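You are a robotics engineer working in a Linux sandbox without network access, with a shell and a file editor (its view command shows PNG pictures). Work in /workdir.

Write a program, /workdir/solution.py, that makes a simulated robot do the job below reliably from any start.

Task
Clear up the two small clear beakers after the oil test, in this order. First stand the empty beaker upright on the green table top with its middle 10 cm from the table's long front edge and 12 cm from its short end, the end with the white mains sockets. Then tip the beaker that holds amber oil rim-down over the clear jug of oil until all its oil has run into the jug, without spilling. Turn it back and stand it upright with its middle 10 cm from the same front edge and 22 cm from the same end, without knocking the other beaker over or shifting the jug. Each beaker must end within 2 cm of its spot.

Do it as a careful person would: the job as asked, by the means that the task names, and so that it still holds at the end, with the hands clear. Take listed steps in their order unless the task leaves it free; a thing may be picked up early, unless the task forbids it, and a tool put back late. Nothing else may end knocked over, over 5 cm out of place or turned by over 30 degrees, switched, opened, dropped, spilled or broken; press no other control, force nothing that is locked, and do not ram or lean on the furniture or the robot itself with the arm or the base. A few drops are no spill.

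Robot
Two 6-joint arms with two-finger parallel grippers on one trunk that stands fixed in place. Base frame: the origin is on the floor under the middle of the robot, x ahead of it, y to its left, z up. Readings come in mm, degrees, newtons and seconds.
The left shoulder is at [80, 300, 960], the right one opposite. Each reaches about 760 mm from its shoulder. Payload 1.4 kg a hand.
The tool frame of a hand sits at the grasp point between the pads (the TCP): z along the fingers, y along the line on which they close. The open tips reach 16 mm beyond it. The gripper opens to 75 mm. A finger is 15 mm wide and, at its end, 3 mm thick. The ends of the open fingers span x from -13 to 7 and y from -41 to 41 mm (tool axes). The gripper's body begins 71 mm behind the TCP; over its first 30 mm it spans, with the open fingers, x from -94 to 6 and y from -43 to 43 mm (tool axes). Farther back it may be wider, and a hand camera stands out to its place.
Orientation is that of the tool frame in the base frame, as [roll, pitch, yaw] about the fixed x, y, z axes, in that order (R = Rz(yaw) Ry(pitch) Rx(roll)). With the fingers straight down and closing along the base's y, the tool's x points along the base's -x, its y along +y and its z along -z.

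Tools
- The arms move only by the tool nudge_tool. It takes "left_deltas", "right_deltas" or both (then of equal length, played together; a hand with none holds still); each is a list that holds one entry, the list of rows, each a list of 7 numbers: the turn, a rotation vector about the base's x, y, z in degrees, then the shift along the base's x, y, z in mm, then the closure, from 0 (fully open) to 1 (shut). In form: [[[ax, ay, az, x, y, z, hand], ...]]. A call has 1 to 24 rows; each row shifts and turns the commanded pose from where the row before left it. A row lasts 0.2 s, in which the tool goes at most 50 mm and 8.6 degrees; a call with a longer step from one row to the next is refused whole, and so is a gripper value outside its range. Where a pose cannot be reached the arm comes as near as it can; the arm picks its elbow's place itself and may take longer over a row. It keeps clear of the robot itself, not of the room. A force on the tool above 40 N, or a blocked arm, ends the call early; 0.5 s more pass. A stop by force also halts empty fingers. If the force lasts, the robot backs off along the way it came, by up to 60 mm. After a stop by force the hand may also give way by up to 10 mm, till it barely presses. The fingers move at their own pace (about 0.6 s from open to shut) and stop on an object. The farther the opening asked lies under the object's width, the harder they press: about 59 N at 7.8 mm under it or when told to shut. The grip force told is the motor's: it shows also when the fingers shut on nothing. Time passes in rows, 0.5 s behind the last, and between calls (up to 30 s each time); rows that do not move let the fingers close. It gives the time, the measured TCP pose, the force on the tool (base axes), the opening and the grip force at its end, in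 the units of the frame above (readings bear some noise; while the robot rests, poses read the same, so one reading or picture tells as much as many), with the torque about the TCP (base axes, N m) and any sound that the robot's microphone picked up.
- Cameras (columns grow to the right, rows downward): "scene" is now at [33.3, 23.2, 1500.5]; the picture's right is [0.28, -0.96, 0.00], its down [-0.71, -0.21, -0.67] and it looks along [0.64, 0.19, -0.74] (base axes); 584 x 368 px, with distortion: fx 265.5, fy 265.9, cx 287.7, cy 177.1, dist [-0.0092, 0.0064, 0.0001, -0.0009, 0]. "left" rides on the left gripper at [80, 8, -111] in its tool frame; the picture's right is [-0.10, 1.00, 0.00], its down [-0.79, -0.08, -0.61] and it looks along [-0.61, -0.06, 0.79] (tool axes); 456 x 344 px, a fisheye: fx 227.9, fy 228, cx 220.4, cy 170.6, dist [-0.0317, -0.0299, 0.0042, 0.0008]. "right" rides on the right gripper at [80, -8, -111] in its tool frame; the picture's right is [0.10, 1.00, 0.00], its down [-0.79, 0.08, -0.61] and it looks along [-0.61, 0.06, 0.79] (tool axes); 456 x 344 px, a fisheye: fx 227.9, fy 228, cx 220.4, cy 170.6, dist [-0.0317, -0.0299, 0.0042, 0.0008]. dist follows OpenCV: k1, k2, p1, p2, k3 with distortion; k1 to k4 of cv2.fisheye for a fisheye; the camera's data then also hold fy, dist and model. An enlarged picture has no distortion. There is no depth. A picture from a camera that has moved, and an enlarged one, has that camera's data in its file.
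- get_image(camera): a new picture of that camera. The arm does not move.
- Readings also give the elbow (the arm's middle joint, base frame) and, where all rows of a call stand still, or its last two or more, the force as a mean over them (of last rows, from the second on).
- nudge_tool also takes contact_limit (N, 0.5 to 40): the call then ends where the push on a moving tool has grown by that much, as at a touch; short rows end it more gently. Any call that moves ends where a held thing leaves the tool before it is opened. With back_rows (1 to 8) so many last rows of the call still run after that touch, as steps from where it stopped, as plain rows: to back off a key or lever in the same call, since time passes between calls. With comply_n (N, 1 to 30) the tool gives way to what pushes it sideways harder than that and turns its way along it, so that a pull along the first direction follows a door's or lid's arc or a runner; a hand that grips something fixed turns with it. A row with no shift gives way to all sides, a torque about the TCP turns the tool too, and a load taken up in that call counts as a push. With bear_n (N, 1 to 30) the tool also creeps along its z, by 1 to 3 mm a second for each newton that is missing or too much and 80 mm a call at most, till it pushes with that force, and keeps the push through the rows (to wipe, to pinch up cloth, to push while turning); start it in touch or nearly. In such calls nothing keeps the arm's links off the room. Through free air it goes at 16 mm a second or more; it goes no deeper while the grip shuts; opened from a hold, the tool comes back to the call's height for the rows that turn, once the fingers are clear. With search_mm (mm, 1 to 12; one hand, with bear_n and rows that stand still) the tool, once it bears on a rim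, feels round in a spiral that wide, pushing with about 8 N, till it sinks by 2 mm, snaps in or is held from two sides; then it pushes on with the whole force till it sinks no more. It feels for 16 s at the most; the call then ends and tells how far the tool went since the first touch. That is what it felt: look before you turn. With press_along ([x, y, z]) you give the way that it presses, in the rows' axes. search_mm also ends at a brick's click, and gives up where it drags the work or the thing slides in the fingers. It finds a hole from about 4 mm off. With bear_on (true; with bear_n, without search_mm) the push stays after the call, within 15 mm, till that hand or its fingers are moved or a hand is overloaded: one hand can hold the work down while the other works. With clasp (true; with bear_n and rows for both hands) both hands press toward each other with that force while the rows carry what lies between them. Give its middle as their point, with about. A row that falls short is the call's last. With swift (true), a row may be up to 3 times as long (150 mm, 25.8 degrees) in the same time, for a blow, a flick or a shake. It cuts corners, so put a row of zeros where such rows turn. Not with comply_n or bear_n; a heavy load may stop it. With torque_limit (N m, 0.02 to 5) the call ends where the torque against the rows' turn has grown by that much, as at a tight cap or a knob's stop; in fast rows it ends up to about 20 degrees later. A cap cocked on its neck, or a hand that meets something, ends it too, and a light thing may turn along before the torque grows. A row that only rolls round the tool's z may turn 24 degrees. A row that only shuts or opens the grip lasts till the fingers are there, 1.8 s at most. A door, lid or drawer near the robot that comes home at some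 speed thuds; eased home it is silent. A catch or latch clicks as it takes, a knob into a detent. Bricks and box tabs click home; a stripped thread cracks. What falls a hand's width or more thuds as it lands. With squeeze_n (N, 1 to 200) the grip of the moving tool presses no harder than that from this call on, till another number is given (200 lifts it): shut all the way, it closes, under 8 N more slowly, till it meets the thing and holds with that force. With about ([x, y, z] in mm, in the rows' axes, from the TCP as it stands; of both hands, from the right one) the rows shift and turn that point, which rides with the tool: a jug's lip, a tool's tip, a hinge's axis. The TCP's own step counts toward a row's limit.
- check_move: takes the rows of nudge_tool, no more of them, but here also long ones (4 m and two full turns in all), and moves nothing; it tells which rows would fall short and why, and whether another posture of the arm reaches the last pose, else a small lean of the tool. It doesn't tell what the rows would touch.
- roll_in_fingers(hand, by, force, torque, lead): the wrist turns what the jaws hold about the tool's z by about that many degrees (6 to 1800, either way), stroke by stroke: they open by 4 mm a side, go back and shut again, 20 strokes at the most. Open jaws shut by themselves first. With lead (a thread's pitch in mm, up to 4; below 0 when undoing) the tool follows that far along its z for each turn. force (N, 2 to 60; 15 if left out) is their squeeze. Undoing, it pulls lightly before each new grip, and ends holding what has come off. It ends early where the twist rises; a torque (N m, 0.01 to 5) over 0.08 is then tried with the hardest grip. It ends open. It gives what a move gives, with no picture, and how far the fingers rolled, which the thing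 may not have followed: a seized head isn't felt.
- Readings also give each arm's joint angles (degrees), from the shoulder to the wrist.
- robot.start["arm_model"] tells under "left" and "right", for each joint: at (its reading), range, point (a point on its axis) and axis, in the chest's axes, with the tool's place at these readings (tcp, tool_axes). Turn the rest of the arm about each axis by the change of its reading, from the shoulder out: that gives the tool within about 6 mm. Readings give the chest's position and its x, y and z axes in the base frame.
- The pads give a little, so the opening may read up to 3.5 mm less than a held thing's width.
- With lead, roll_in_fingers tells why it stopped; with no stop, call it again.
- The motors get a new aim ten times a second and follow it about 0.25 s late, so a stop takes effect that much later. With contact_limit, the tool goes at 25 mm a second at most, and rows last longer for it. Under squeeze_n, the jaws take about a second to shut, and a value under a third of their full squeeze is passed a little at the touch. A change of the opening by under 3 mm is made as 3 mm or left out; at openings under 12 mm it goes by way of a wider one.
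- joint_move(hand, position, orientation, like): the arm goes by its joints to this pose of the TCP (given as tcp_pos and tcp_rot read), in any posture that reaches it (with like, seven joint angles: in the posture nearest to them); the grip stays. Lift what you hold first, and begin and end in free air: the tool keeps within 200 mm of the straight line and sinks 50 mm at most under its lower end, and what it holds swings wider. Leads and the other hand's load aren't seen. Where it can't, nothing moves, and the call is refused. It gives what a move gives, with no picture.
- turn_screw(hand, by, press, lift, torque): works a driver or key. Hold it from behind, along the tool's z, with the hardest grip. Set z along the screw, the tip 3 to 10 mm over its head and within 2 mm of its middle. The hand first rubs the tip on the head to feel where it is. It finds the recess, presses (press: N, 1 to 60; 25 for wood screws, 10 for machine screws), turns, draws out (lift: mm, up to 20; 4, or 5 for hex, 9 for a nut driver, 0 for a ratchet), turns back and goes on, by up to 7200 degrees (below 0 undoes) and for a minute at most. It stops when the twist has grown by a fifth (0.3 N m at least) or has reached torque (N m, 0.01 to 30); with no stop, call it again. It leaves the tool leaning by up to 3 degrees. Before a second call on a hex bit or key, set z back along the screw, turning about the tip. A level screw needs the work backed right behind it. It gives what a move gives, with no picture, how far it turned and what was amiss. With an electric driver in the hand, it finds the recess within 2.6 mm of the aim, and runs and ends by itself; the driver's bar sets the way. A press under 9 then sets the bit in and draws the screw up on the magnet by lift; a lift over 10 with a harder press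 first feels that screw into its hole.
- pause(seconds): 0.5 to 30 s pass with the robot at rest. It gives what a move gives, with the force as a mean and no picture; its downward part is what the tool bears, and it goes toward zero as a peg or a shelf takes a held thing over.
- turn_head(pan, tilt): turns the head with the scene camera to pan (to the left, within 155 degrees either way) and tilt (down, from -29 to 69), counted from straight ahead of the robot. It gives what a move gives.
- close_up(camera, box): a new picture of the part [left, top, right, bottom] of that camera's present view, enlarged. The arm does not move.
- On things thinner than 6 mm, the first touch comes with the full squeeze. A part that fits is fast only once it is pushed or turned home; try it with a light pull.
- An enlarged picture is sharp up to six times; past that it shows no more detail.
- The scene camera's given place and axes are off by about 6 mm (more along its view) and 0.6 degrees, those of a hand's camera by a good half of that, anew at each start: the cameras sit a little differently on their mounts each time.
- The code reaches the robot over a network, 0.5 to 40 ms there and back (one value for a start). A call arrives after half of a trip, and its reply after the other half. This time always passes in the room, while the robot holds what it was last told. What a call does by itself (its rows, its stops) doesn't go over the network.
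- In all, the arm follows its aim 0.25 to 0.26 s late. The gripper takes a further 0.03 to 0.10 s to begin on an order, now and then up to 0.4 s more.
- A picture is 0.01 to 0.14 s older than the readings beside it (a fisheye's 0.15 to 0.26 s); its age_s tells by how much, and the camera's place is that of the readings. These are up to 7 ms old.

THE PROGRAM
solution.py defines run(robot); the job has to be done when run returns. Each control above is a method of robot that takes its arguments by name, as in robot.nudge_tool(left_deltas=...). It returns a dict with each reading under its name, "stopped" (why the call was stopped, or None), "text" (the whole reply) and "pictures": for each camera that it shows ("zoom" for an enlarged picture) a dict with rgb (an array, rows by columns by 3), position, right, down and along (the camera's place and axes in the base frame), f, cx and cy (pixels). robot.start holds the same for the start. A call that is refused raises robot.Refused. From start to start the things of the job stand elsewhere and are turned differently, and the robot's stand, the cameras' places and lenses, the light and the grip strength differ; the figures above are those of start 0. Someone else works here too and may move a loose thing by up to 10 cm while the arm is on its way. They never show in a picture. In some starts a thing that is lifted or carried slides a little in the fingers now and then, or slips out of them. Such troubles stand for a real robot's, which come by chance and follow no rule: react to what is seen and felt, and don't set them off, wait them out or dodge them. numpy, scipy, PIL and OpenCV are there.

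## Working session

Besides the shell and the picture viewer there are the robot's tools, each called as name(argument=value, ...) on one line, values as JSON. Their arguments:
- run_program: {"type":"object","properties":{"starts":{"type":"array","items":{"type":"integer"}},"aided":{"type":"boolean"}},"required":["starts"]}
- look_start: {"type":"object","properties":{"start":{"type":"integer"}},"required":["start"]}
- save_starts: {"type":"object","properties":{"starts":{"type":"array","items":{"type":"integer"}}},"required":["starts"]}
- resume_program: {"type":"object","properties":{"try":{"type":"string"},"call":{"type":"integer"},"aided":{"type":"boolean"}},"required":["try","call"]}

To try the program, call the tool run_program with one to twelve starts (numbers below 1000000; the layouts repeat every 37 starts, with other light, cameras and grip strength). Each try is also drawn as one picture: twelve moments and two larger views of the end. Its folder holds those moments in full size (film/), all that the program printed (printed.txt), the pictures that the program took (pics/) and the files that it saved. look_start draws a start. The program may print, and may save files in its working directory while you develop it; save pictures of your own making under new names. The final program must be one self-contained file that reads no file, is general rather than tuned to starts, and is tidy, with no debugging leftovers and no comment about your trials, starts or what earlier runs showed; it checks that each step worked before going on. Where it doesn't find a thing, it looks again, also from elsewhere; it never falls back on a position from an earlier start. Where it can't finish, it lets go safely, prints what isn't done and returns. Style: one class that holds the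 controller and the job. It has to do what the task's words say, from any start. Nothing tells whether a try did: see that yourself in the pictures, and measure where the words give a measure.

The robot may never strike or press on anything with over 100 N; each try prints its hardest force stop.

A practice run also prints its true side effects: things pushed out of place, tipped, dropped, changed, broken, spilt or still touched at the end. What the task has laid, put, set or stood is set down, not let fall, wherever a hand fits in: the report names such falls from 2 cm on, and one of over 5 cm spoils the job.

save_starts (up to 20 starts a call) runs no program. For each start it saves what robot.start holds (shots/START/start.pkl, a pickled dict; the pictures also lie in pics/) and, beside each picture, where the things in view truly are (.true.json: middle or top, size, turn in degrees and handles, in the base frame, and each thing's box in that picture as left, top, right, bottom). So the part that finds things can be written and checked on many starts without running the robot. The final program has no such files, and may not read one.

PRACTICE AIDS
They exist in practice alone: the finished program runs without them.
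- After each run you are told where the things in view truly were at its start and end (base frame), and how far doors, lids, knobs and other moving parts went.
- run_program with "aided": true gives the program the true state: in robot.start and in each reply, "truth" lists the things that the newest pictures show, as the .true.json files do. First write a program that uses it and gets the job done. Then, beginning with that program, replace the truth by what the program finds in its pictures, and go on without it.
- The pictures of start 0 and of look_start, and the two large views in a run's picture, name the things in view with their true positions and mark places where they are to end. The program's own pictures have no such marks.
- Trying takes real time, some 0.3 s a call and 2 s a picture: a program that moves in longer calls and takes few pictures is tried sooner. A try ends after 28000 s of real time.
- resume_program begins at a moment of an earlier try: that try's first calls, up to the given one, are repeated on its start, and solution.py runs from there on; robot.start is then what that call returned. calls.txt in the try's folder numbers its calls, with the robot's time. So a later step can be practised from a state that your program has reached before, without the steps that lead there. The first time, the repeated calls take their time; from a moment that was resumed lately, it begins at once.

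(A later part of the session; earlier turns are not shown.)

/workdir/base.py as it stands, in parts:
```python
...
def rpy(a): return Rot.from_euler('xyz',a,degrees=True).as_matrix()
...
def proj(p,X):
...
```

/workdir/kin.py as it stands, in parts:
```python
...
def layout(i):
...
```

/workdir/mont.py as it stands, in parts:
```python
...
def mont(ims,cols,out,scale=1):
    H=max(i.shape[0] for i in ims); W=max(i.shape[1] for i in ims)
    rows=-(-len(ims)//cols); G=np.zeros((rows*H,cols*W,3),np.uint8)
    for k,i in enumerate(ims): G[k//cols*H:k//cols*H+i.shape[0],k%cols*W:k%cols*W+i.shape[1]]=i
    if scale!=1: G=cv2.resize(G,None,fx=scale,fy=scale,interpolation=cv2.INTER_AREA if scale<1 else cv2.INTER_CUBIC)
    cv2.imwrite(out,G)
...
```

View /workdir/pics/m.png

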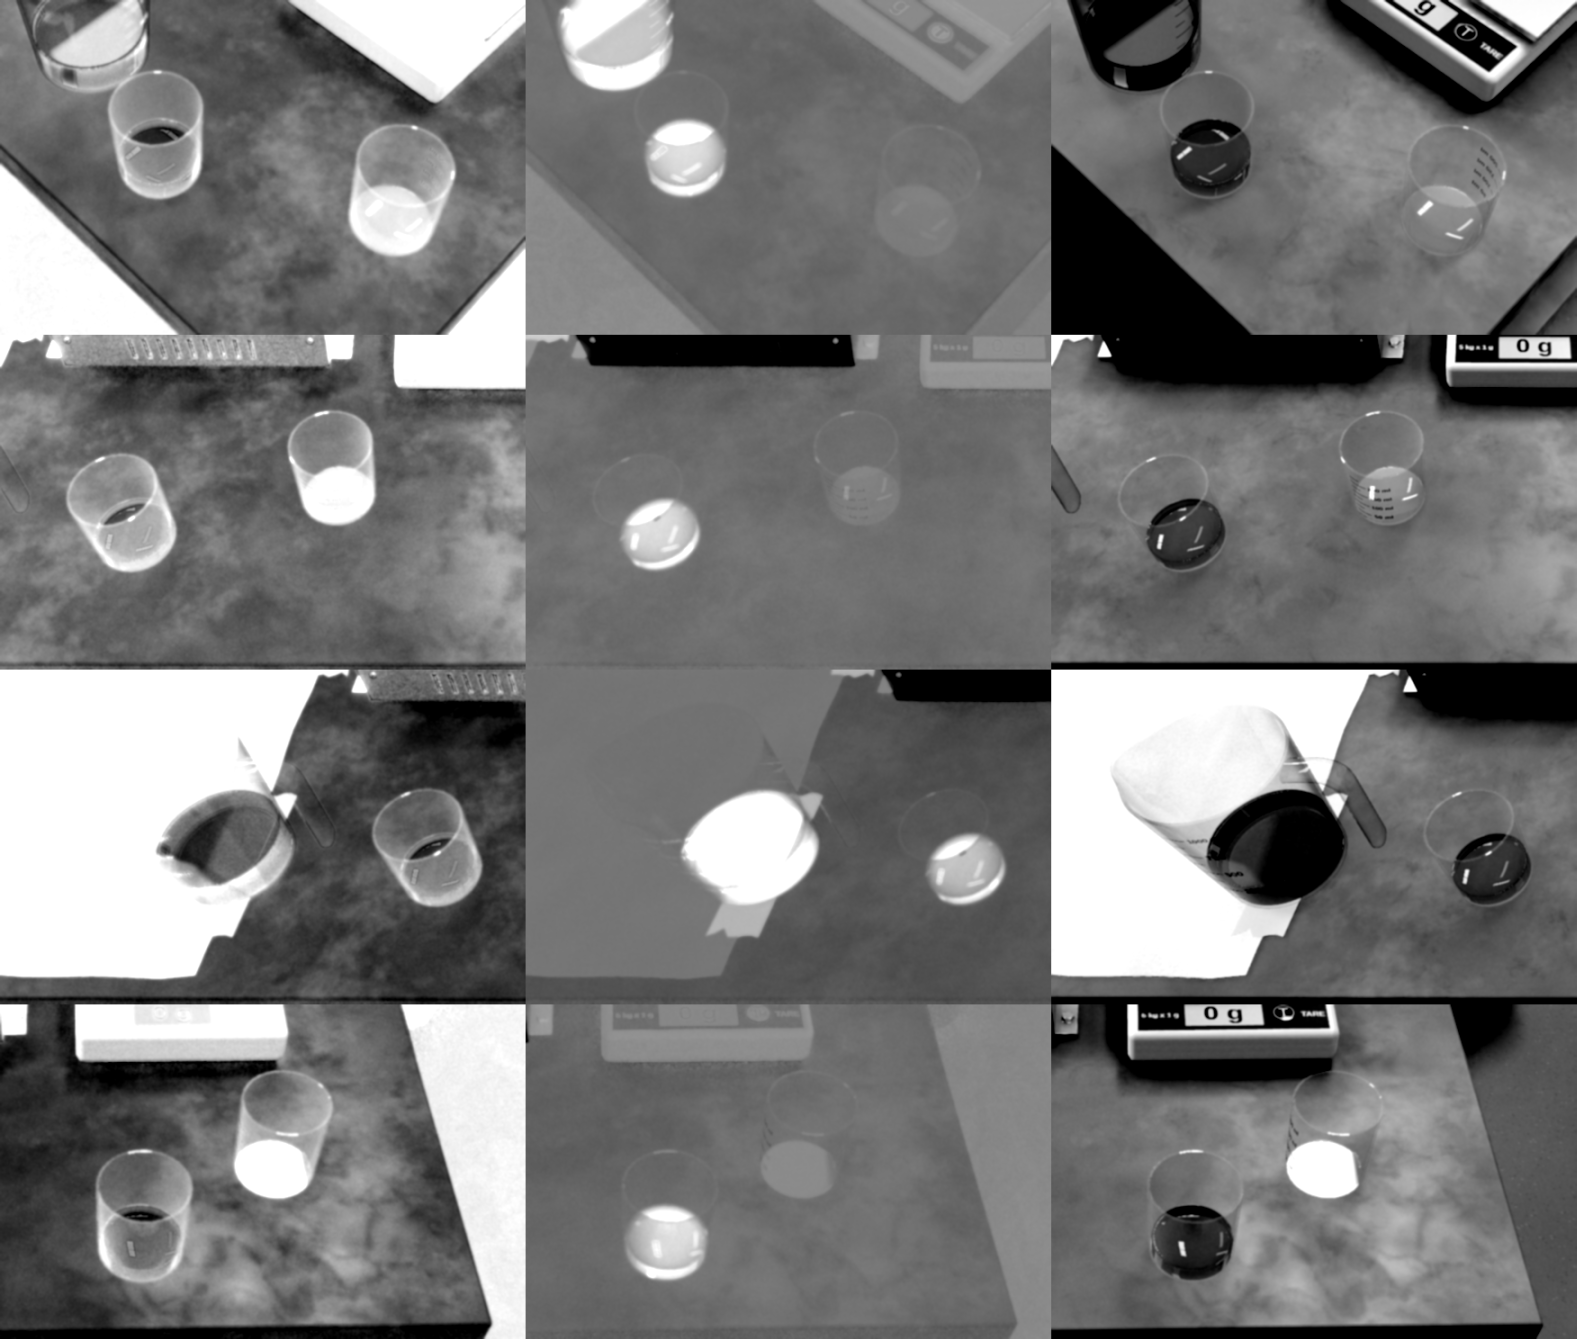

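```bash
cd /workdir; cat > v2.py <<'E'
from base import *; from mont import mont
from scipy.ndimage import map_coordinates
from scipy.optimize import least_squares
np.set_printoptions(precision=2)
def chans(p,sig=1):
    I=np.log(cv2.GaussianBlur(p['rgb'].astype(np.float32),(0,0),sig)+8)
    return (I[...,0]+I[...,2])/2-I[...,1],I[...,0]-I[...,2],I.mean(2)
def outline(C,B,r0,r1,H,n=24):
    d=C-B; az=np.arctan2(d[1],d[0]); k=(r1-r0)/H
    half=np.arccos((r0+k*d[2])/np.hypot(d[0],d[1]))
    t0=az+np.linspace(-half,half,n); t1=az+np.linspace(half,2*np.pi-half,n); s=np.linspace(.05,.95,n//2)
    t=np.concatenate([t0,az+half+0*s,t1,az-half+0*s]); s=np.concatenate([0*t0,s,0*t1+1,s[::-1]])
    return t,s
def pts(t,s,B,r0,r1,H):
    r=r0+(r1-r0)*s; return B+np.stack([r*np.cos(t),r*np.sin(t),H*s],-1)
def fit(p,A,x,sign=1,free=(0,1,2,3,4),rng=(25,10,5,4)):
    x=np.array(x,float); free=list(free)
    for R in rng:
        t,s=outline(p['position'],np.r_[x[:2],800],*x[2:])
        f=lambda x:proj(p,pts(t,s,np.r_[x[:2],800],*x[2:]))
        U=f(x); T=np.roll(U,-1,0)-np.roll(U,1,0); N=np.stack([T[:,1],-T[:,0]],-1); N/=np.linalg.norm(N,axis=1,keepdims=True)
        if ((U-U.mean(0))*N).sum()<0: N=-N
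        o=np.arange(-R,R+.1,.25); Q=U[:,None]+o[:,None]*N[:,None]
        g=lambda k:map_coordinates(A,(Q+k*N[:,None])[...,::-1].transpose(2,0,1),order=1,mode='nearest')
        E=sign*(g(-1.2)-g(1.2))
        if R>9:
            best=max(((np.minimum(E,.03)[np.arange(len(U)),np.clip(np.round((N@[a,b]+R)*4).astype(int),0,len(o)-1)].sum(),a,b) for a in range(-R,R+1) for b in range(-R,R+1)))
            off=N@best[1:]; fr=[0,1]
        else: off=o[E.argmax(1)]; fr=free
        def res(y):
            z=x.copy(); z[fr]=y; return ((f(z)-U)*N).sum(1)-off
        x[fr]=least_squares(res,x[fr],loss='cauchy',f_scale=.5).x
    return x,f(x),np.median(abs(res(x[fr])))
if __name__=='__main__':
    ims=[]
    for s in (0,1,3,5,6,7,8,12,13,15,18,32):
        L=pickle.load(open(f'runs/008_start{s}/log.pkl','rb')); T={t['name']:t for t in L[0]['truth']}
        for k,n in((4,'graduated beaker'),(5,'spray beaker')):
            p=L[k]['pic']; c=T[n]['centre']
            x,U,e=fit(p,chans(p)[0],[c[0],c[1],30,35,80],rng=(35,12,5,4,3))
            print(s,n[:4],x-[c[0],c[1],0,0,0],round(e,2),end=' | ')
            I=p['rgb'][...,::-1].copy()
            for u in U: cv2.circle(I,tuple(np.round(u).astype(int)),1,(0,0,255),-1)
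            ims.append(I[60:310,170:420])
        print()
    mont(ims,6,'pics/m.png')
E
python3 v2.py
```

```text
0 grad [-3.04  0.52 34.59 36.58 70.77] 0.31 | 0 spra [-15.24  -0.19  32.73  35.27  71.98] 0.9 | 
1 grad [-7.5  -4.66 33.63 36.34 79.82] 0.24 | 1 spra [-7.14 -2.87 34.65 36.47 67.55] 0.27 | 
3 grad [19.29  3.37 34.14 36.09 77.  ] 0.23 | 3 spra [19.64  3.98 33.84 36.3  77.51] 0.27 | 
5 grad [ 6.98  6.47 34.19 36.43 76.96] 0.26 | 5 spra [ 6.09  8.56 34.36 36.58 76.88] 0.27 | 
6 grad [-6.76 -5.01 33.55 36.22 77.38] 0.34 | 6 spra [-7.17 -5.15 33.66 36.32 76.92] 0.37 | 
7 grad [ 7.26  2.9  34.02 36.24 76.74] 0.27 | 7 spra [ 7.92  3.32 34.21 36.24 76.3 ] 0.23 | 
8 grad [-2.91 -0.54 34.1  36.21 76.96] 0.15 | 8 spra [-3.24  1.02 34.04 36.22 77.06] 0.18 | 
12 grad [-2.26 11.21 34.14 36.15 77.38] 0.32 | 12 spra [-2.55 12.13 34.1  36.17 77.65] 0.27 | 
13 grad [12.89 -6.17 34.37 36.62 78.61] 0.25 | 13 spra [ 3.39 -0.5  32.22 36.05 75.86] 0.82 | 
15 grad [-1.75  4.72 33.23 36.08 78.58] 0.33 | 15 spra [-1.25  3.72 33.78 36.13 76.43] 0.34 | 
18 grad [-9.65 10.85 33.73 35.99 76.23] 0.27 | 18 spra [-9.34 10.33 33.61 36.1  77.02] 0.27 | 
32 grad [-5.67  1.74 33.97 36.42 78.63] 0.3 | 32 spra [-4.66  2.57 33.35 36.84 73.42] 0.49 | 
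```

```bash
cd /workdir; cat > v3.py <<'E'
from v2 import *
ims=[]
for s in (0,1,3,5,6,7,8,12,13,15,18,32):
    L=pickle.load(open(f'runs/008_start{s}/log.pkl','rb')); T={t['name']:t for t in L[0]['truth']}
    p=L[4]['pic']; c=T['graduated beaker']['centre']
    x,U,e=fit(p,chans(p)[0],[c[0],c[1],34,36.2,77],rng=(35,12,5,4,3),free=(0,1)); off=x[:2]-c[:2]
    p=L[6]['pic']; j=T['oil jug']; a=np.radians(j['yaw']); d=np.array([np.cos(a),np.sin(a),0]); c=np.array(j['centre'])[:2]-15*d[:2]+off
    A=np.minimum(chans(p)[1],.8)
    x,U,e=fit(p,A,[c[0],c[1],48,50,35],rng=(20,8,6,4,3))
    dd=x[:2]-off-j['centre'][:2]
    print(s,x[2:],'along',dd@d[:2],'across',np.cross(np.r_[dd,0],d)[2],e)
    I=cv2.resize(np.clip((p['rgb'][...,::-1]-p['rgb'].mean((0,1))[::-1])*1.3+128,0,255).astype(np.uint8),None,fx=2,fy=2,interpolation=cv2.INTER_CUBIC)
    B=np.r_[x[:2],800]; t=np.linspace(0,2*np.pi,40)
    def dots(P,col):
        for u in proj(p,P)*2+.5: cv2.circle(I,tuple(np.round(u).astype(int)),1,col,-1)
    dots(pts(t,1+0*t,B,48,58,145),(0,0,255))
    dots(np.array([B+d*r+[0,0,z] for r in(60,70,80,90,100,110) for z in (30,50,70,90,110,130)]+[B-d*r+[0,0,145] for r in (70,80)]),(255,0,0))
    if s in(0,1,6,13,15,5): ims.append(I[120:620,280:900])
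mont(ims,3,'pics/m.png')
E
python3 v3.py
```

```text
0 [49.06 42.28 42.55] along -21.064440690785343 across -6.273113417473457 0.8908425035708791
1 [47.88 43.91 41.99] along -13.933165151663008 across 4.2367975866728145 0.5921544242797188
3 [47.4  44.41 38.82] along -11.637661858214013 across 0.244235274717715 0.8153779687119159
5 [44.36 45.9  44.15] along -11.36066469041278 across 2.2164121949963542 0.8969779471724133
6 [45.44 46.21 34.75] along -12.091698345507325 across 2.0462843229436194 0.7019397381026806
7 [47.23 47.58 38.87] along -16.409347366192723 across 0.5179500722582677 0.6527478137417955
8 [47.38 47.   37.49] along -15.07879215924963 across -1.4447691195277832 0.6391116936535564
12 [46.29 48.68 35.88] along -17.247856798214276 across -2.721661693709816 0.5410762788620695
13 [48.93 46.57 39.25] along -20.164182506101646 across 3.8381635960604887 0.4309389004140487
15 [47.67 45.49 37.15] along -14.766410510212875 across 3.9485151605933986 0.7565912927730908
18 [44.09 45.6  39.72] along -11.725870508287358 across -0.4622956795969351 0.7340143432922618
32 [46.13 46.34 36.87] along -10.302566030118413 across 1.00506919263103 0.8252979883240176
```

View /workdir/pics/m.png

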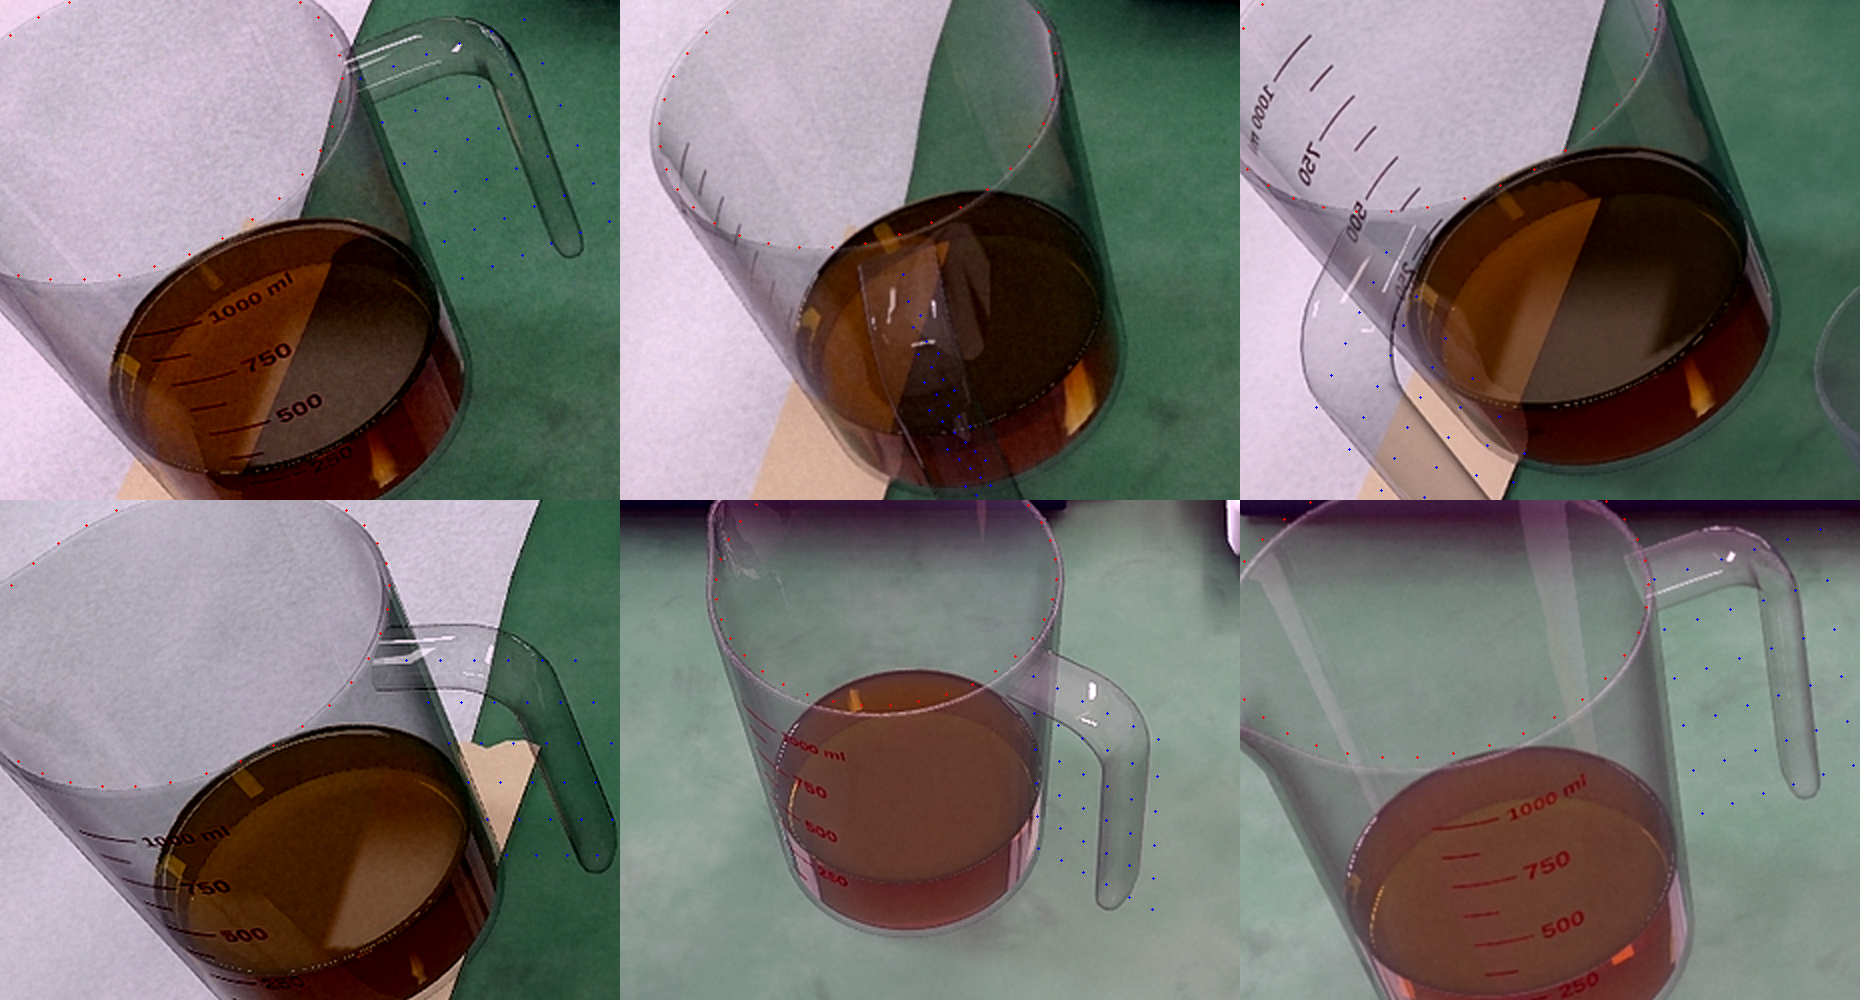

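```bash
cd /workdir; cat > v4.py <<'E'
from v2 import *
# average view of the fingers, resampled on the tool plane z = const seen from the nominal camera
ims=[]
for h in('left','right'):
    acc=[]
    for s in range(37):
        S=pickle.load(open(f'shots/{s}/start.pkl','rb')); p=S['pictures'][h]; P=np.array(S[h+'_tcp_pos']); R=rpy(S[h+'_tcp_rot'])
        if s<2: print(h,(p['position']-P)@R,p['along']@R,p['right']@R)
        y,z=np.meshgrid(np.arange(-70,70,.2),np.arange(30,-70,-.2))
        U=proj(p,P+np.stack([6+0*y,y,z],-1)@R.T).astype(np.float32)
        I=cv2.remap(p['rgb'].astype(np.float32),U[...,0],U[...,1],cv2.INTER_CUBIC).mean(2)
        acc.append(I/np.median(I[:50]))
    M=cv2.cvtColor(np.clip(np.median(acc,0)*230,0,255).astype(np.uint8),cv2.COLOR_GRAY2BGR)
    for yy in range(-60,61,10): cv2.line(M,(int((yy+70)*5),0),(int((yy+70)*5),500),(0,0,255) if yy==0 else (255,160,0),1)
    for zz in range(-60,30,10): cv2.line(M,(0,int((30-zz)*5)),(700,int((30-zz)*5)),(0,0,255) if zz==0 else (255,160,0),1)
    ims.append(M)
L=pickle.load(open('runs/005_start2/log.pkl','rb'))
for e in L:
    if e['tag'] in('fzoom','gzoom'):
        p=e['pic']; P=np.array(e['read']['right_tcp_pos']); R=rpy(e['read']['right_tcp_rot']); yy=e['read']['right_opening']/2*np.sign(((p['position']-P)@R)[1])
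        print((p['position']-P)@R)
        z,x=np.meshgrid(np.arange(40,-240,-.4),np.arange(-110,110,.4))
        U=proj(p,P+np.stack([x,yy+0*x,z],-1)@R.T).astype(np.float32)
        M=cv2.remap(p['rgb'][...,::-1],U[...,0],U[...,1],cv2.INTER_CUBIC); M=(255*(M/255)**.6).astype(np.uint8)
        for zz in range(-220,41,20): cv2.line(M,(int((40-zz)*2.5),0),(int((40-zz)*2.5),550),(0,0,255) if zz==0 else (255,160,0),1)
        for xx in range(-100,101,20): cv2.line(M,(0,int((xx+110)*2.5)),(700,int((xx+110)*2.5)),(0,0,255) if xx==0 else (255,160,0),1)
        ims.append(M)
mont(ims,2,'pics/m.png')
E
python3 v4.py
```

```text
left [  79.18    8.12 -110.56] [-0.61 -0.06  0.79] [-0.1  1.   0. ]
left [  76.73    8.49 -105.97] [-0.61 -0.06  0.79] [-0.1  1.  -0. ]
right [  80.79   -6.52 -110.09] [-0.61  0.06  0.79] [0.1 1.  0. ]
right [  81.01   -7.34 -110.18] [-0.61  0.06  0.79] [ 0.1  1.  -0. ]
[ -4.04 569.41 -72.09]
[ -4.39 569.34 -72.06]
```

View /workdir/pics/m.png

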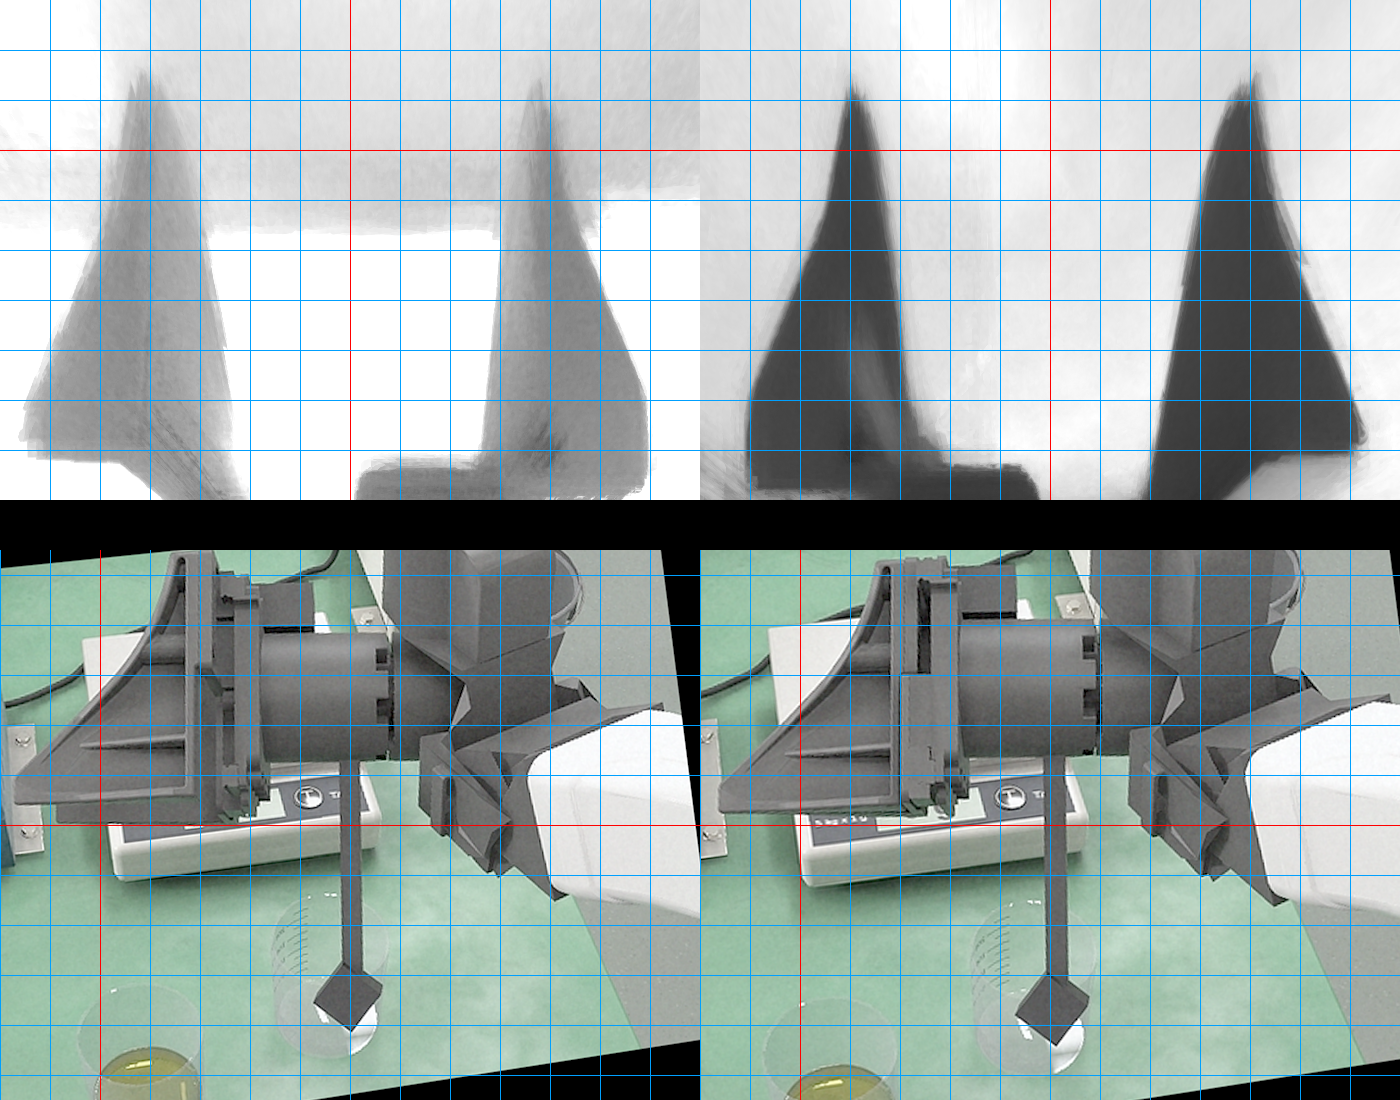

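```bash
cd /workdir; cat > v5.py <<'E'
from v2 import *
def fingers(c):
    z=np.linspace(8,-40,13); P=[];N=[]
    for sy in(-1,1):
        P.append(np.stack([c[0]+c[1]*z+c[2]*z*z/100,sy*37.5+0*z,z],-1))
        P.append(np.stack([6+0*z,sy*(c[3]+c[4]*z+c[5]*z*z/100),z],-1))
    return np.array(P)
def meas(p,P,R,c,t,rng):
    A=cv2.GaussianBlur(p['rgb'].astype(np.float32).mean(2),(0,0),.7)
    U=proj(p,P+(fingers(c)+t)@R.T); T=np.gradient(U,axis=1); N=np.stack([T[...,1],-T[...,0]],-1); N/=np.linalg.norm(N,axis=-1,keepdims=True)
    N*=np.sign(((U-U[[1,0,3,2]])*N).sum((1,2)))[:,None,None]
    U=U.reshape(-1,2);N=N.reshape(-1,2)
    o=np.arange(-rng,rng+.1,.2); Q=U[:,None]+o[:,None]*N[:,None]
    g=lambda k:map_coordinates(A,(Q+k*N[:,None])[...,::-1].transpose(2,0,1),order=1,mode='nearest')
    E=g(.8)-g(-.8)
    return U+o[E.argmax(1)][:,None]*N,N
c=np.array([-18,.9,0,42.5,-.25,.2]); D=[]
for h in('left','right'):
    for s in range(37):
        S=pickle.load(open(f'shots/{s}/start.pkl','rb')); D.append([S['pictures'][h],np.array(S[h+'_tcp_pos']),rpy(S[h+'_tcp_rot']),np.zeros(3),h])
for it,rng in enumerate((8,6,4,3,2,2)):
    M=[]
    for d in D:
        p,P,R,t,h=d; U,N=meas(p,P,R,c,t,rng); M.append((U,N))
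        d[3]=least_squares(lambda t:((proj(p,P+(fingers(c)+t)@R.T).reshape(-1,2)-U)*N).sum(1),t,loss='cauchy',f_scale=.5).x
    m=np.median([d[3] for d in D],0)
    for d in D: d[3]=d[3]-m*[1,0,1]
    r=least_squares(lambda c:np.concatenate([((proj(d[0],d[1]+(fingers(c)+d[3])@d[2].T).reshape(-1,2)-U)*N).sum(1) for d,(U,N) in zip(D,M)]),c,loss='cauchy',f_scale=.5); c=r.x
    print(c,m,np.median(abs(r.fun)))
for h in('left','right'):
    G=np.array([(d[0]['position']-d[1])@d[2] for d in D if d[4]==h]); T=np.array([d[3] for d in D if d[4]==h])
    print(h,'given',G.mean(0),G.std(0),'shift',T.mean(0),T.std(0),'true',(G-T).mean(0),(G-T).std(0),'mad',1.48*np.median(abs(G-T-np.median(G-T,0)),0))
E
python3 v5.py
```

```text
[-17.01   0.67   0.01  43.12  -0.21   0.38] [ 1.4  -0.55 -1.84] 0.35545310636961897
[-16.95   0.7    0.05  42.92  -0.2    0.41] [-0.13 -0.56 -0.15] 0.2736467329774435
[-16.95   0.7    0.06  42.92  -0.2    0.42] [ 0.02 -0.56  0.  ] 0.24536640601392942
[-16.96   0.7    0.06  42.91  -0.2    0.42] [ 0.01 -0.56 -0.04] 0.2293946549497535
[-16.96   0.7    0.05  42.9   -0.2    0.42] [ 0.02 -0.55 -0.05] 0.22564003365752017
[-16.97   0.7    0.05  42.89  -0.2    0.42] [ 0.02 -0.54 -0.04] 0.2204714861277085
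left given [  80.37    7.74 -110.54] [0.9  0.72 0.78] shift [-0.27 -0.72  0.91] [3.75 2.22 4.74] true [  80.64    8.46 -111.45] [3.68 2.16 4.52] mad [4.12 2.2  4.83]
right given [  80.33   -7.84 -110.27] [0.68 0.6  0.47] shift [-0.06 -0.06  0.62] [3.12 2.07 4.41] true [  80.39   -7.78 -110.89] [2.98 2.01 4.11] mad [2.67 2.18 4.15]
```

```bash
mkdir -p /workdir/src; cd /workdir/src; cat > a_head.py <<'E'
"""Stand the empty beaker on its spot, pour the other one into the jug and stand it beside the first.

Lengths are in mm, angles in degrees.  A thing's place is the middle of its foot.  A hand's stance is
(x, y, z, heading, slant): the fingers point along the heading and down by the slant, and close level.
"""
import itertools

import cv2
import numpy as np
from scipy.ndimage import map_coordinates
from scipy.optimize import least_squares
from scipy.spatial.transform import Rotation

UP = np.array([0.0, 0.0, 1.0])
SIDE = {"left": 1, "right": -1}

TABLE_HEIGHT = 800.0
SPOTS = {"empty beaker": (120.0, 100.0), "oil beaker": (220.0, 100.0)}  # from the end, from the front
FREE_STRIP = (900.0, 285.0)  # along the front edge, and back to the instruments
INSTRUMENT_HEIGHT = 90.0

BEAKER = (33.5, 35.8, 78.0)  # foot radius, rim radius, height
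JUG = (49.0, 60.0, 145.0)
JUG_OIL = (46.5, 47.5, 39.0)
HANDLE_REACH = 94.0

GRIP_HEIGHT = 45.0
GRIP_SLANT = 35.0
SQUEEZE = 30.0
CARRY_HEIGHT = 28.0
SPOT_TOLERANCE = 11.0

# Balls (x, y, z, radius) in the tool frame that cover the open hand, its wrist and its camera.
HAND = np.array([(x, side * y, z, 2) for side in (1, -1) for x, y, z in (
    (4, 39, 14), (4, 43, -10), (4, 50, -30), (4, 60, -52), (4, 60, -66), (4, 42, -85), (-8, 39, 14),
    (-28, 41, -10), (-48, 46, -30), (-25, 60, -58), (-55, 60, -58), (-92, 55, -52), (-92, 55, -66),
    (-92, 42, -100))] + [(4, 0, -72, 2), (-92, 0, -66, 2), (-44, 0, -110, 32), (-44, 0, -166, 52),
                         (15, 0, -120, 8), (40, 0, -120, 8), (63, 0, -120, 8), (88, 0, -120, 14)], float)


def unit(vector):
    return vector / np.linalg.norm(vector, axis=-1, keepdims=True)


def level(heading):
    """The level unit vector with that heading."""
    angle = np.radians(heading)
    return np.stack([np.cos(angle), np.sin(angle), np.zeros_like(angle)], -1)


def turn(vector):
    """Rotation matrices of rotation vectors."""
    vector = np.asarray(vector, float)
    return Rotation.from_rotvec(vector.reshape(-1, 3), degrees=True).as_matrix().reshape(vector.shape + (3,))


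def turn_between(old, new):
    return Rotation.from_matrix(new @ old.T).as_rotvec(degrees=True)


def stance_pose(stance):
    """The tool's places and axes (as columns) in these stances."""
    stance = np.asarray(stance, float)
    slant = np.radians(stance[..., 4:5])
    across = level(stance[..., 3] + 90)
    along = np.cos(slant) * level(stance[..., 3]) - np.sin(slant) * UP
    return stance[..., :3], np.stack([np.cross(across, along), across, along], -1)


def project(picture, points):
    """Pixels of these points; a lens's slight distortion is left out, enlarged pictures have none."""
    offset = points - picture["position"]
    flat = np.stack([offset @ picture["right"], offset @ picture["down"]], -1)
    depth = (offset @ picture["along"])[..., None]
    if picture.get("model") == "fisheye":
        radius = np.linalg.norm(flat, axis=-1, keepdims=True) + 1e-9
        flat = flat / radius * np.arctan2(radius, depth)
    else:
        flat = flat / np.maximum(depth, 1.0)
    return picture["f"] * flat + (picture["cx"], picture["cy"])


def sample(image, pixels, outside=0.0):
    return map_coordinates(image, [pixels[..., 1], pixels[..., 0]], order=1, cval=outside)


def shades(picture, blur=1.0):
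    """Clear plastic shows as paleness against the green top, oil as amber."""
    smooth = cv2.GaussianBlur(picture["rgb"].astype(np.float32), (0, 0), blur) + 8
    red, green, blue = np.log(smooth).transpose(2, 0, 1)
    return {"pale": (red + blue) / 2 - green, "amber": red - blue, "light": (red + green + blue) / 3,
            "green": smooth[..., 1] - (smooth[..., 0] + smooth[..., 2]) / 2}


def outline(eye, foot, shape, axis=UP, count=16):
    """Points round a vessel's outline as seen from the eye (foot, side, rim, side), and their tangents."""
    low, high, height = shape
    sight = eye - foot
    rise = (sight @ axis)[..., None]
    toward = sight - rise * axis
    span = np.linalg.norm(toward, axis=-1, keepdims=True)
    toward = toward / span
    across = np.cross(axis, toward)
    half = np.arccos(np.clip((low + (high - low) / height * rise) / span, -1, 1))
    part = (np.arange(count) + 0.5) / count
    near, far, edge = half * (2 * part - 1), half + 2 * (np.pi - half) * part, half + 0 * part
    angle = np.concatenate([np.where(rise > 0, near, far[..., ::-1]), edge,
                            np.where(rise > height, far, near[..., ::-1]), -edge], -1)[..., None]
    up = np.concatenate([0 * part, part, 0 * part + 1, part[::-1]])[:, None]
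    spoke = np.cos(angle) * toward[..., None, :] + np.sin(angle) * across[..., None, :]
    points = foot[..., None, :] + (low + (high - low) * up) * spoke + height * up * axis
    tangents = np.where((up == 0) | (up == 1), np.cross(axis, spoke), axis + (high - low) / height * spoke)
    return points, tangents


def outward(picture, points, tangents, inside):
    """Pixels of these edge points, and the edge's normals in the picture that lead away from inside."""
    pixels = project(picture, points)
    normals = unit(project(picture, points + tangents) - pixels)[..., ::-1] * (1, -1)
    away = ((pixels - project(picture, inside)) * normals).sum(-1, keepdims=True)
    return pixels, np.where(away < 0, -normals, normals)


def edge_match(image, pixels, normals, faint):
    """From -1 to 1 for each edge point: how surely the image falls off along its normal."""
    slope = np.stack(np.gradient(image)[::-1])
    slope /= np.sqrt((slope ** 2).sum(0) + faint ** 2)
    return sample(slope[0], pixels) * normals[..., 0] + sample(slope[1], pixels) * normals[..., 1]


def fit_edges(picture, image, model, guess, doubt, step, reaches):
    """Adjusts a model (values -> points, tangents, inside) to where the image falls off by about step.

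    Returns the values and, for each point, whether it lies on such an edge.
    """
    values = guess = np.asarray(guess, float)
    for reach in reaches:
        pixels, normals = outward(picture, *model(values))
        offsets = np.arange(-reach, reach + 0.1, 0.25)
        lines = pixels[:, None] + offsets[:, None] * normals[:, None]
        gap = 1.2 * normals[:, None]
        fall = np.nan_to_num(sample(image, lines - gap, np.nan) - sample(image, lines + gap, np.nan))
        best = (fall * (1 - 0.4 * (offsets / reach) ** 2)).argmax(1)
        weight = np.clip(fall[np.arange(len(best)), best] / step, 0, 1)

        def misses(trial):
            return ((project(picture, model(trial)[0]) - pixels) * normals).sum(1) - offsets[best]

        values = least_squares(lambda trial: np.r_[weight * misses(trial), (trial - guess) / doubt], values,
                               loss="cauchy", f_scale=0.6, diff_step=None, max_nfev=25).x
    return values, (weight > 0.5) & (np.abs(misses(values)) < 1.3)


class BeakerJob:
    """The controller of both arms and the job that they do."""

    class Setback(Exception):
        """A step did not work; the hands are cleared, the table is looked over and it is tried anew."""

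E
cat > c_see.py <<'E'
    # ---------------------------------------------------------------- the head's camera

    def on_table(self, along, back):
        """The place that far from the table's end and from its front edge."""
        return self.corner + np.multiply.outer(along, self.edges[0]) + np.multiply.outer(back, self.edges[1])

    def from_edges(self, places):
        return (places - self.corner) @ np.linalg.pinv(self.edges)

    def enlarge(self, camera, view, points, margin):
        """An enlarged picture of the part of that camera's view which holds these points."""
        pixels = project(view, np.reshape(points, (-1, 3)))
        size = np.array(view["rgb"].shape[1::-1])
        low = np.clip(pixels.min(0) - margin, 0, size - 40)
        high = np.clip(pixels.max(0) + margin, low + 40, size)
        return self.robot.close_up(camera=camera, box=[int(value) for value in (*low, *high)])["pictures"]["zoom"]

    def aim_head(self, pan, tilt):
        self.state = self.robot.turn_head(pan=float(pan), tilt=float(tilt))
        self.view = self.robot.get_image(camera="scene")["pictures"]["scene"]

    def overview(self):
        """A picture of the strip along the table's front edge."""
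        strip = self.on_table(*np.meshgrid((-50, FREE_STRIP[0]), (-50, FREE_STRIP[1])))
        return self.enlarge("scene", self.view, [strip, strip + BEAKER[2] * UP], 4)

    def rough_corner(self):
        """Takes the near corner of the green top from the head's plain view; tells whether there is one."""
        pale = shades(self.view)["pale"]
        grey, green = np.percentile(pale, (65, 4))
        cell, origin = 5.0, np.array([0.0, -1200.0])
        ground = np.stack(np.meshgrid(np.arange(0, 1700, cell), np.arange(-1200, 1200, cell), TABLE_HEIGHT), -1)
        mask = sample(pale, project(self.view, ground[:, :, 0])) < (grey + green) / 2
        mask = cv2.morphologyEx(mask.astype(np.uint8), cv2.MORPH_OPEN, np.ones((9, 9), np.uint8))
        shapes = cv2.findContours(mask, cv2.RETR_EXTERNAL, cv2.CHAIN_APPROX_NONE)[0]
        shapes = [shape for shape in shapes if cv2.contourArea(shape) * cell ** 2 > 1e5]
        if not shapes:
            return False
        border = origin + cell * max(shapes, key=cv2.contourArea)[:, 0]
        choices = []
        for heading in np.arange(0.0, 360.0):
            edges = level(np.array([heading, heading - 90]))
            spread = border @ edges[:, :2].T
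            least = np.percentile(spread, 2, axis=0)
            close = (spread - least).max(1) < 600
            support = (np.abs(spread[close] - least) < 9).sum(0).min()
            corner = least @ edges + TABLE_HEIGHT * UP
            if least[1] > 0 and support > 25:
                choices.append((support - np.linalg.norm(least) / 5, corner, edges))
        if choices:
            _, self.corner, self.edges = max(choices, key=lambda choice: choice[0])
        return bool(choices)

    def exact_corner(self, picture):
        """Fits the top's front edge and end in an enlarged picture; tells whether both are there."""
        green = shades(picture, 0.8)["green"]
        stations, depths = np.arange(40.0, 440.0, 4.0), np.arange(55.0, -45.0, -0.5)
        lines = []
        for edge, inward in (self.edges, self.edges[::-1]):
            ground = self.corner + stations[:, None, None] * edge + depths[:, None] * inward
            profiles = sample(green, project(picture, ground), np.nan).reshape(-1, 5, len(depths)).mean(1)
            falls = np.nan_to_num((profiles[:, :-10] - profiles[:, 10:]) / np.nanpercentile(profiles, 80))
            found = []
            for station, fall in zip(stations.reshape(-1, 5).mean(1), falls):
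                first = np.argmax(fall > max(0.2, 0.45 * fall.max()))
                if fall[first] > 0.2:
                    found.append((station, depths[first + 5 + fall[first:first + 10].argmax()]))
            if len(found) < 8:
                return False
            along, depth = np.transpose(found)
            tries = [np.polyfit(along[[a, b]], depth[[a, b]], 1) for a, b in itertools.combinations(range(len(along)), 2)]
            agree = max((np.abs(np.polyval(line, along) - depth) < 1.5 for line in tries), key=np.sum)
            if agree.sum() < 8:
                return False
            slope, shift = np.polyfit(along[agree], depth[agree], 1)
            lines.append((self.corner + shift * inward, unit(edge + slope * inward)))
        edges = np.array([direction for _, direction in lines])
        if abs(edges[0] @ edges[1]) > 0.06:
            return False
        self.corner = lines[0][0] + edges[0] * ((lines[1][0] - lines[0][0]) @ np.linalg.pinv(edges))[0]
        self.edges = edges
        return True

    def find_table(self):
        for pan, tilt in ((0, 50), (-20, 55), (20, 45), (-45, 55), (45, 50)):
            self.aim_head(pan, tilt)
            if self.rough_corner() and self.exact_corner(self.overview()):
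                return
        raise self.Setback("the table's corner was not found")

    def vessels(self, picture, image, shape, faint, step):
        """Places on the free strip where the image shows such a vessel, with the share of its outline seen."""
        places = self.on_table(*np.meshgrid(np.arange(20, FREE_STRIP[0], 3.0), np.arange(20, FREE_STRIP[1], 3.0)))
        eye, middle = picture["position"], shape[2] / 2 * UP
        edges = outward(picture, *outline(eye, places, shape, count=8), places[..., None, :] + middle)
        match = edge_match(cv2.GaussianBlur(image, (0, 0), 1.0), *edges, faint).mean(-1)

        def model(spot):
            foot = np.r_[spot, TABLE_HEIGHT]
            return *outline(eye, foot, shape), foot + middle

        found = []
        while len(found) < 5 and match.max() > 0.4:
            place = places[np.unravel_index(match.argmax(), match.shape)]
            spot, seen = fit_edges(picture, image, model, place[:2], 10.0, step, (2.5, 1.5))
            found.append((np.r_[spot, TABLE_HEIGHT], seen.mean(), match.max()))
            match[np.linalg.norm(places - place, axis=-1) < 1.6 * shape[0]] = 0
        return found

    @staticmethod
    def disc(picture, image, middle, radius):
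        """The image's values over a level disc."""
        rings = np.multiply.outer(radius * np.sqrt(np.linspace(0.05, 1, 6)), level(np.arange(0.0, 360.0, 15.0)))
        return sample(image, project(picture, middle + rings.reshape(-1, 3)))

E
cd ..; cat > t1.py <<'E'
import pickle,time,sys
exec(open('src/a_head.py').read()+open('src/c_see.py').read())
from kin import layout
np.set_printoptions(precision=2,suppress=True,linewidth=220)
for s in (0,1,3,5,6,7,8,12,13,15,18,32):
    L=pickle.load(open(f'runs/008_start{s}/log.pkl','rb')); T=layout(s)
    j=BeakerJob(); j.view=p=L[0]['pic']; t=time.time()
    ok=j.rough_corner(); c0=j.corner-T['corner']; ok2=j.exact_corner(p)
    print(s,ok,ok2,c0,j.corner-T['corner'],np.degrees(np.cross(j.edges,[T['u'],T['v']])[:,2]),np.percentile(shades(p)['pale'],(65,4)))
    sh=shades(p,.7); tt=(np.array([T['u'],T['v']]))
    for im,shape,f,st in((sh['pale'],BEAKER,.006,.03),(np.minimum(sh['amber'],.7),JUG_OIL,.03,.15)):
        for P,seen,m in j.vessels(p,im,shape,f,st):
            n=min('GSJ',key=lambda k:np.linalg.norm(T[k]-P))
            print('    ',n,j.from_edges(P)-tt@(T[n]-T['corner']),round(seen,2),round(m,2),end='')
        print()
    print(time.time()-t)
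E
python3 t1.py
```

```text
Traceback (most recent call last):
  File "/workdir/t1.py", line 8, in <module>
    ok=j.rough_corner(); c0=j.corner-T['corner']; ok2=j.exact_corner(p)
                            ^^^^^^^^
AttributeError: 'BeakerJob' object has no attribute 'corner'
```

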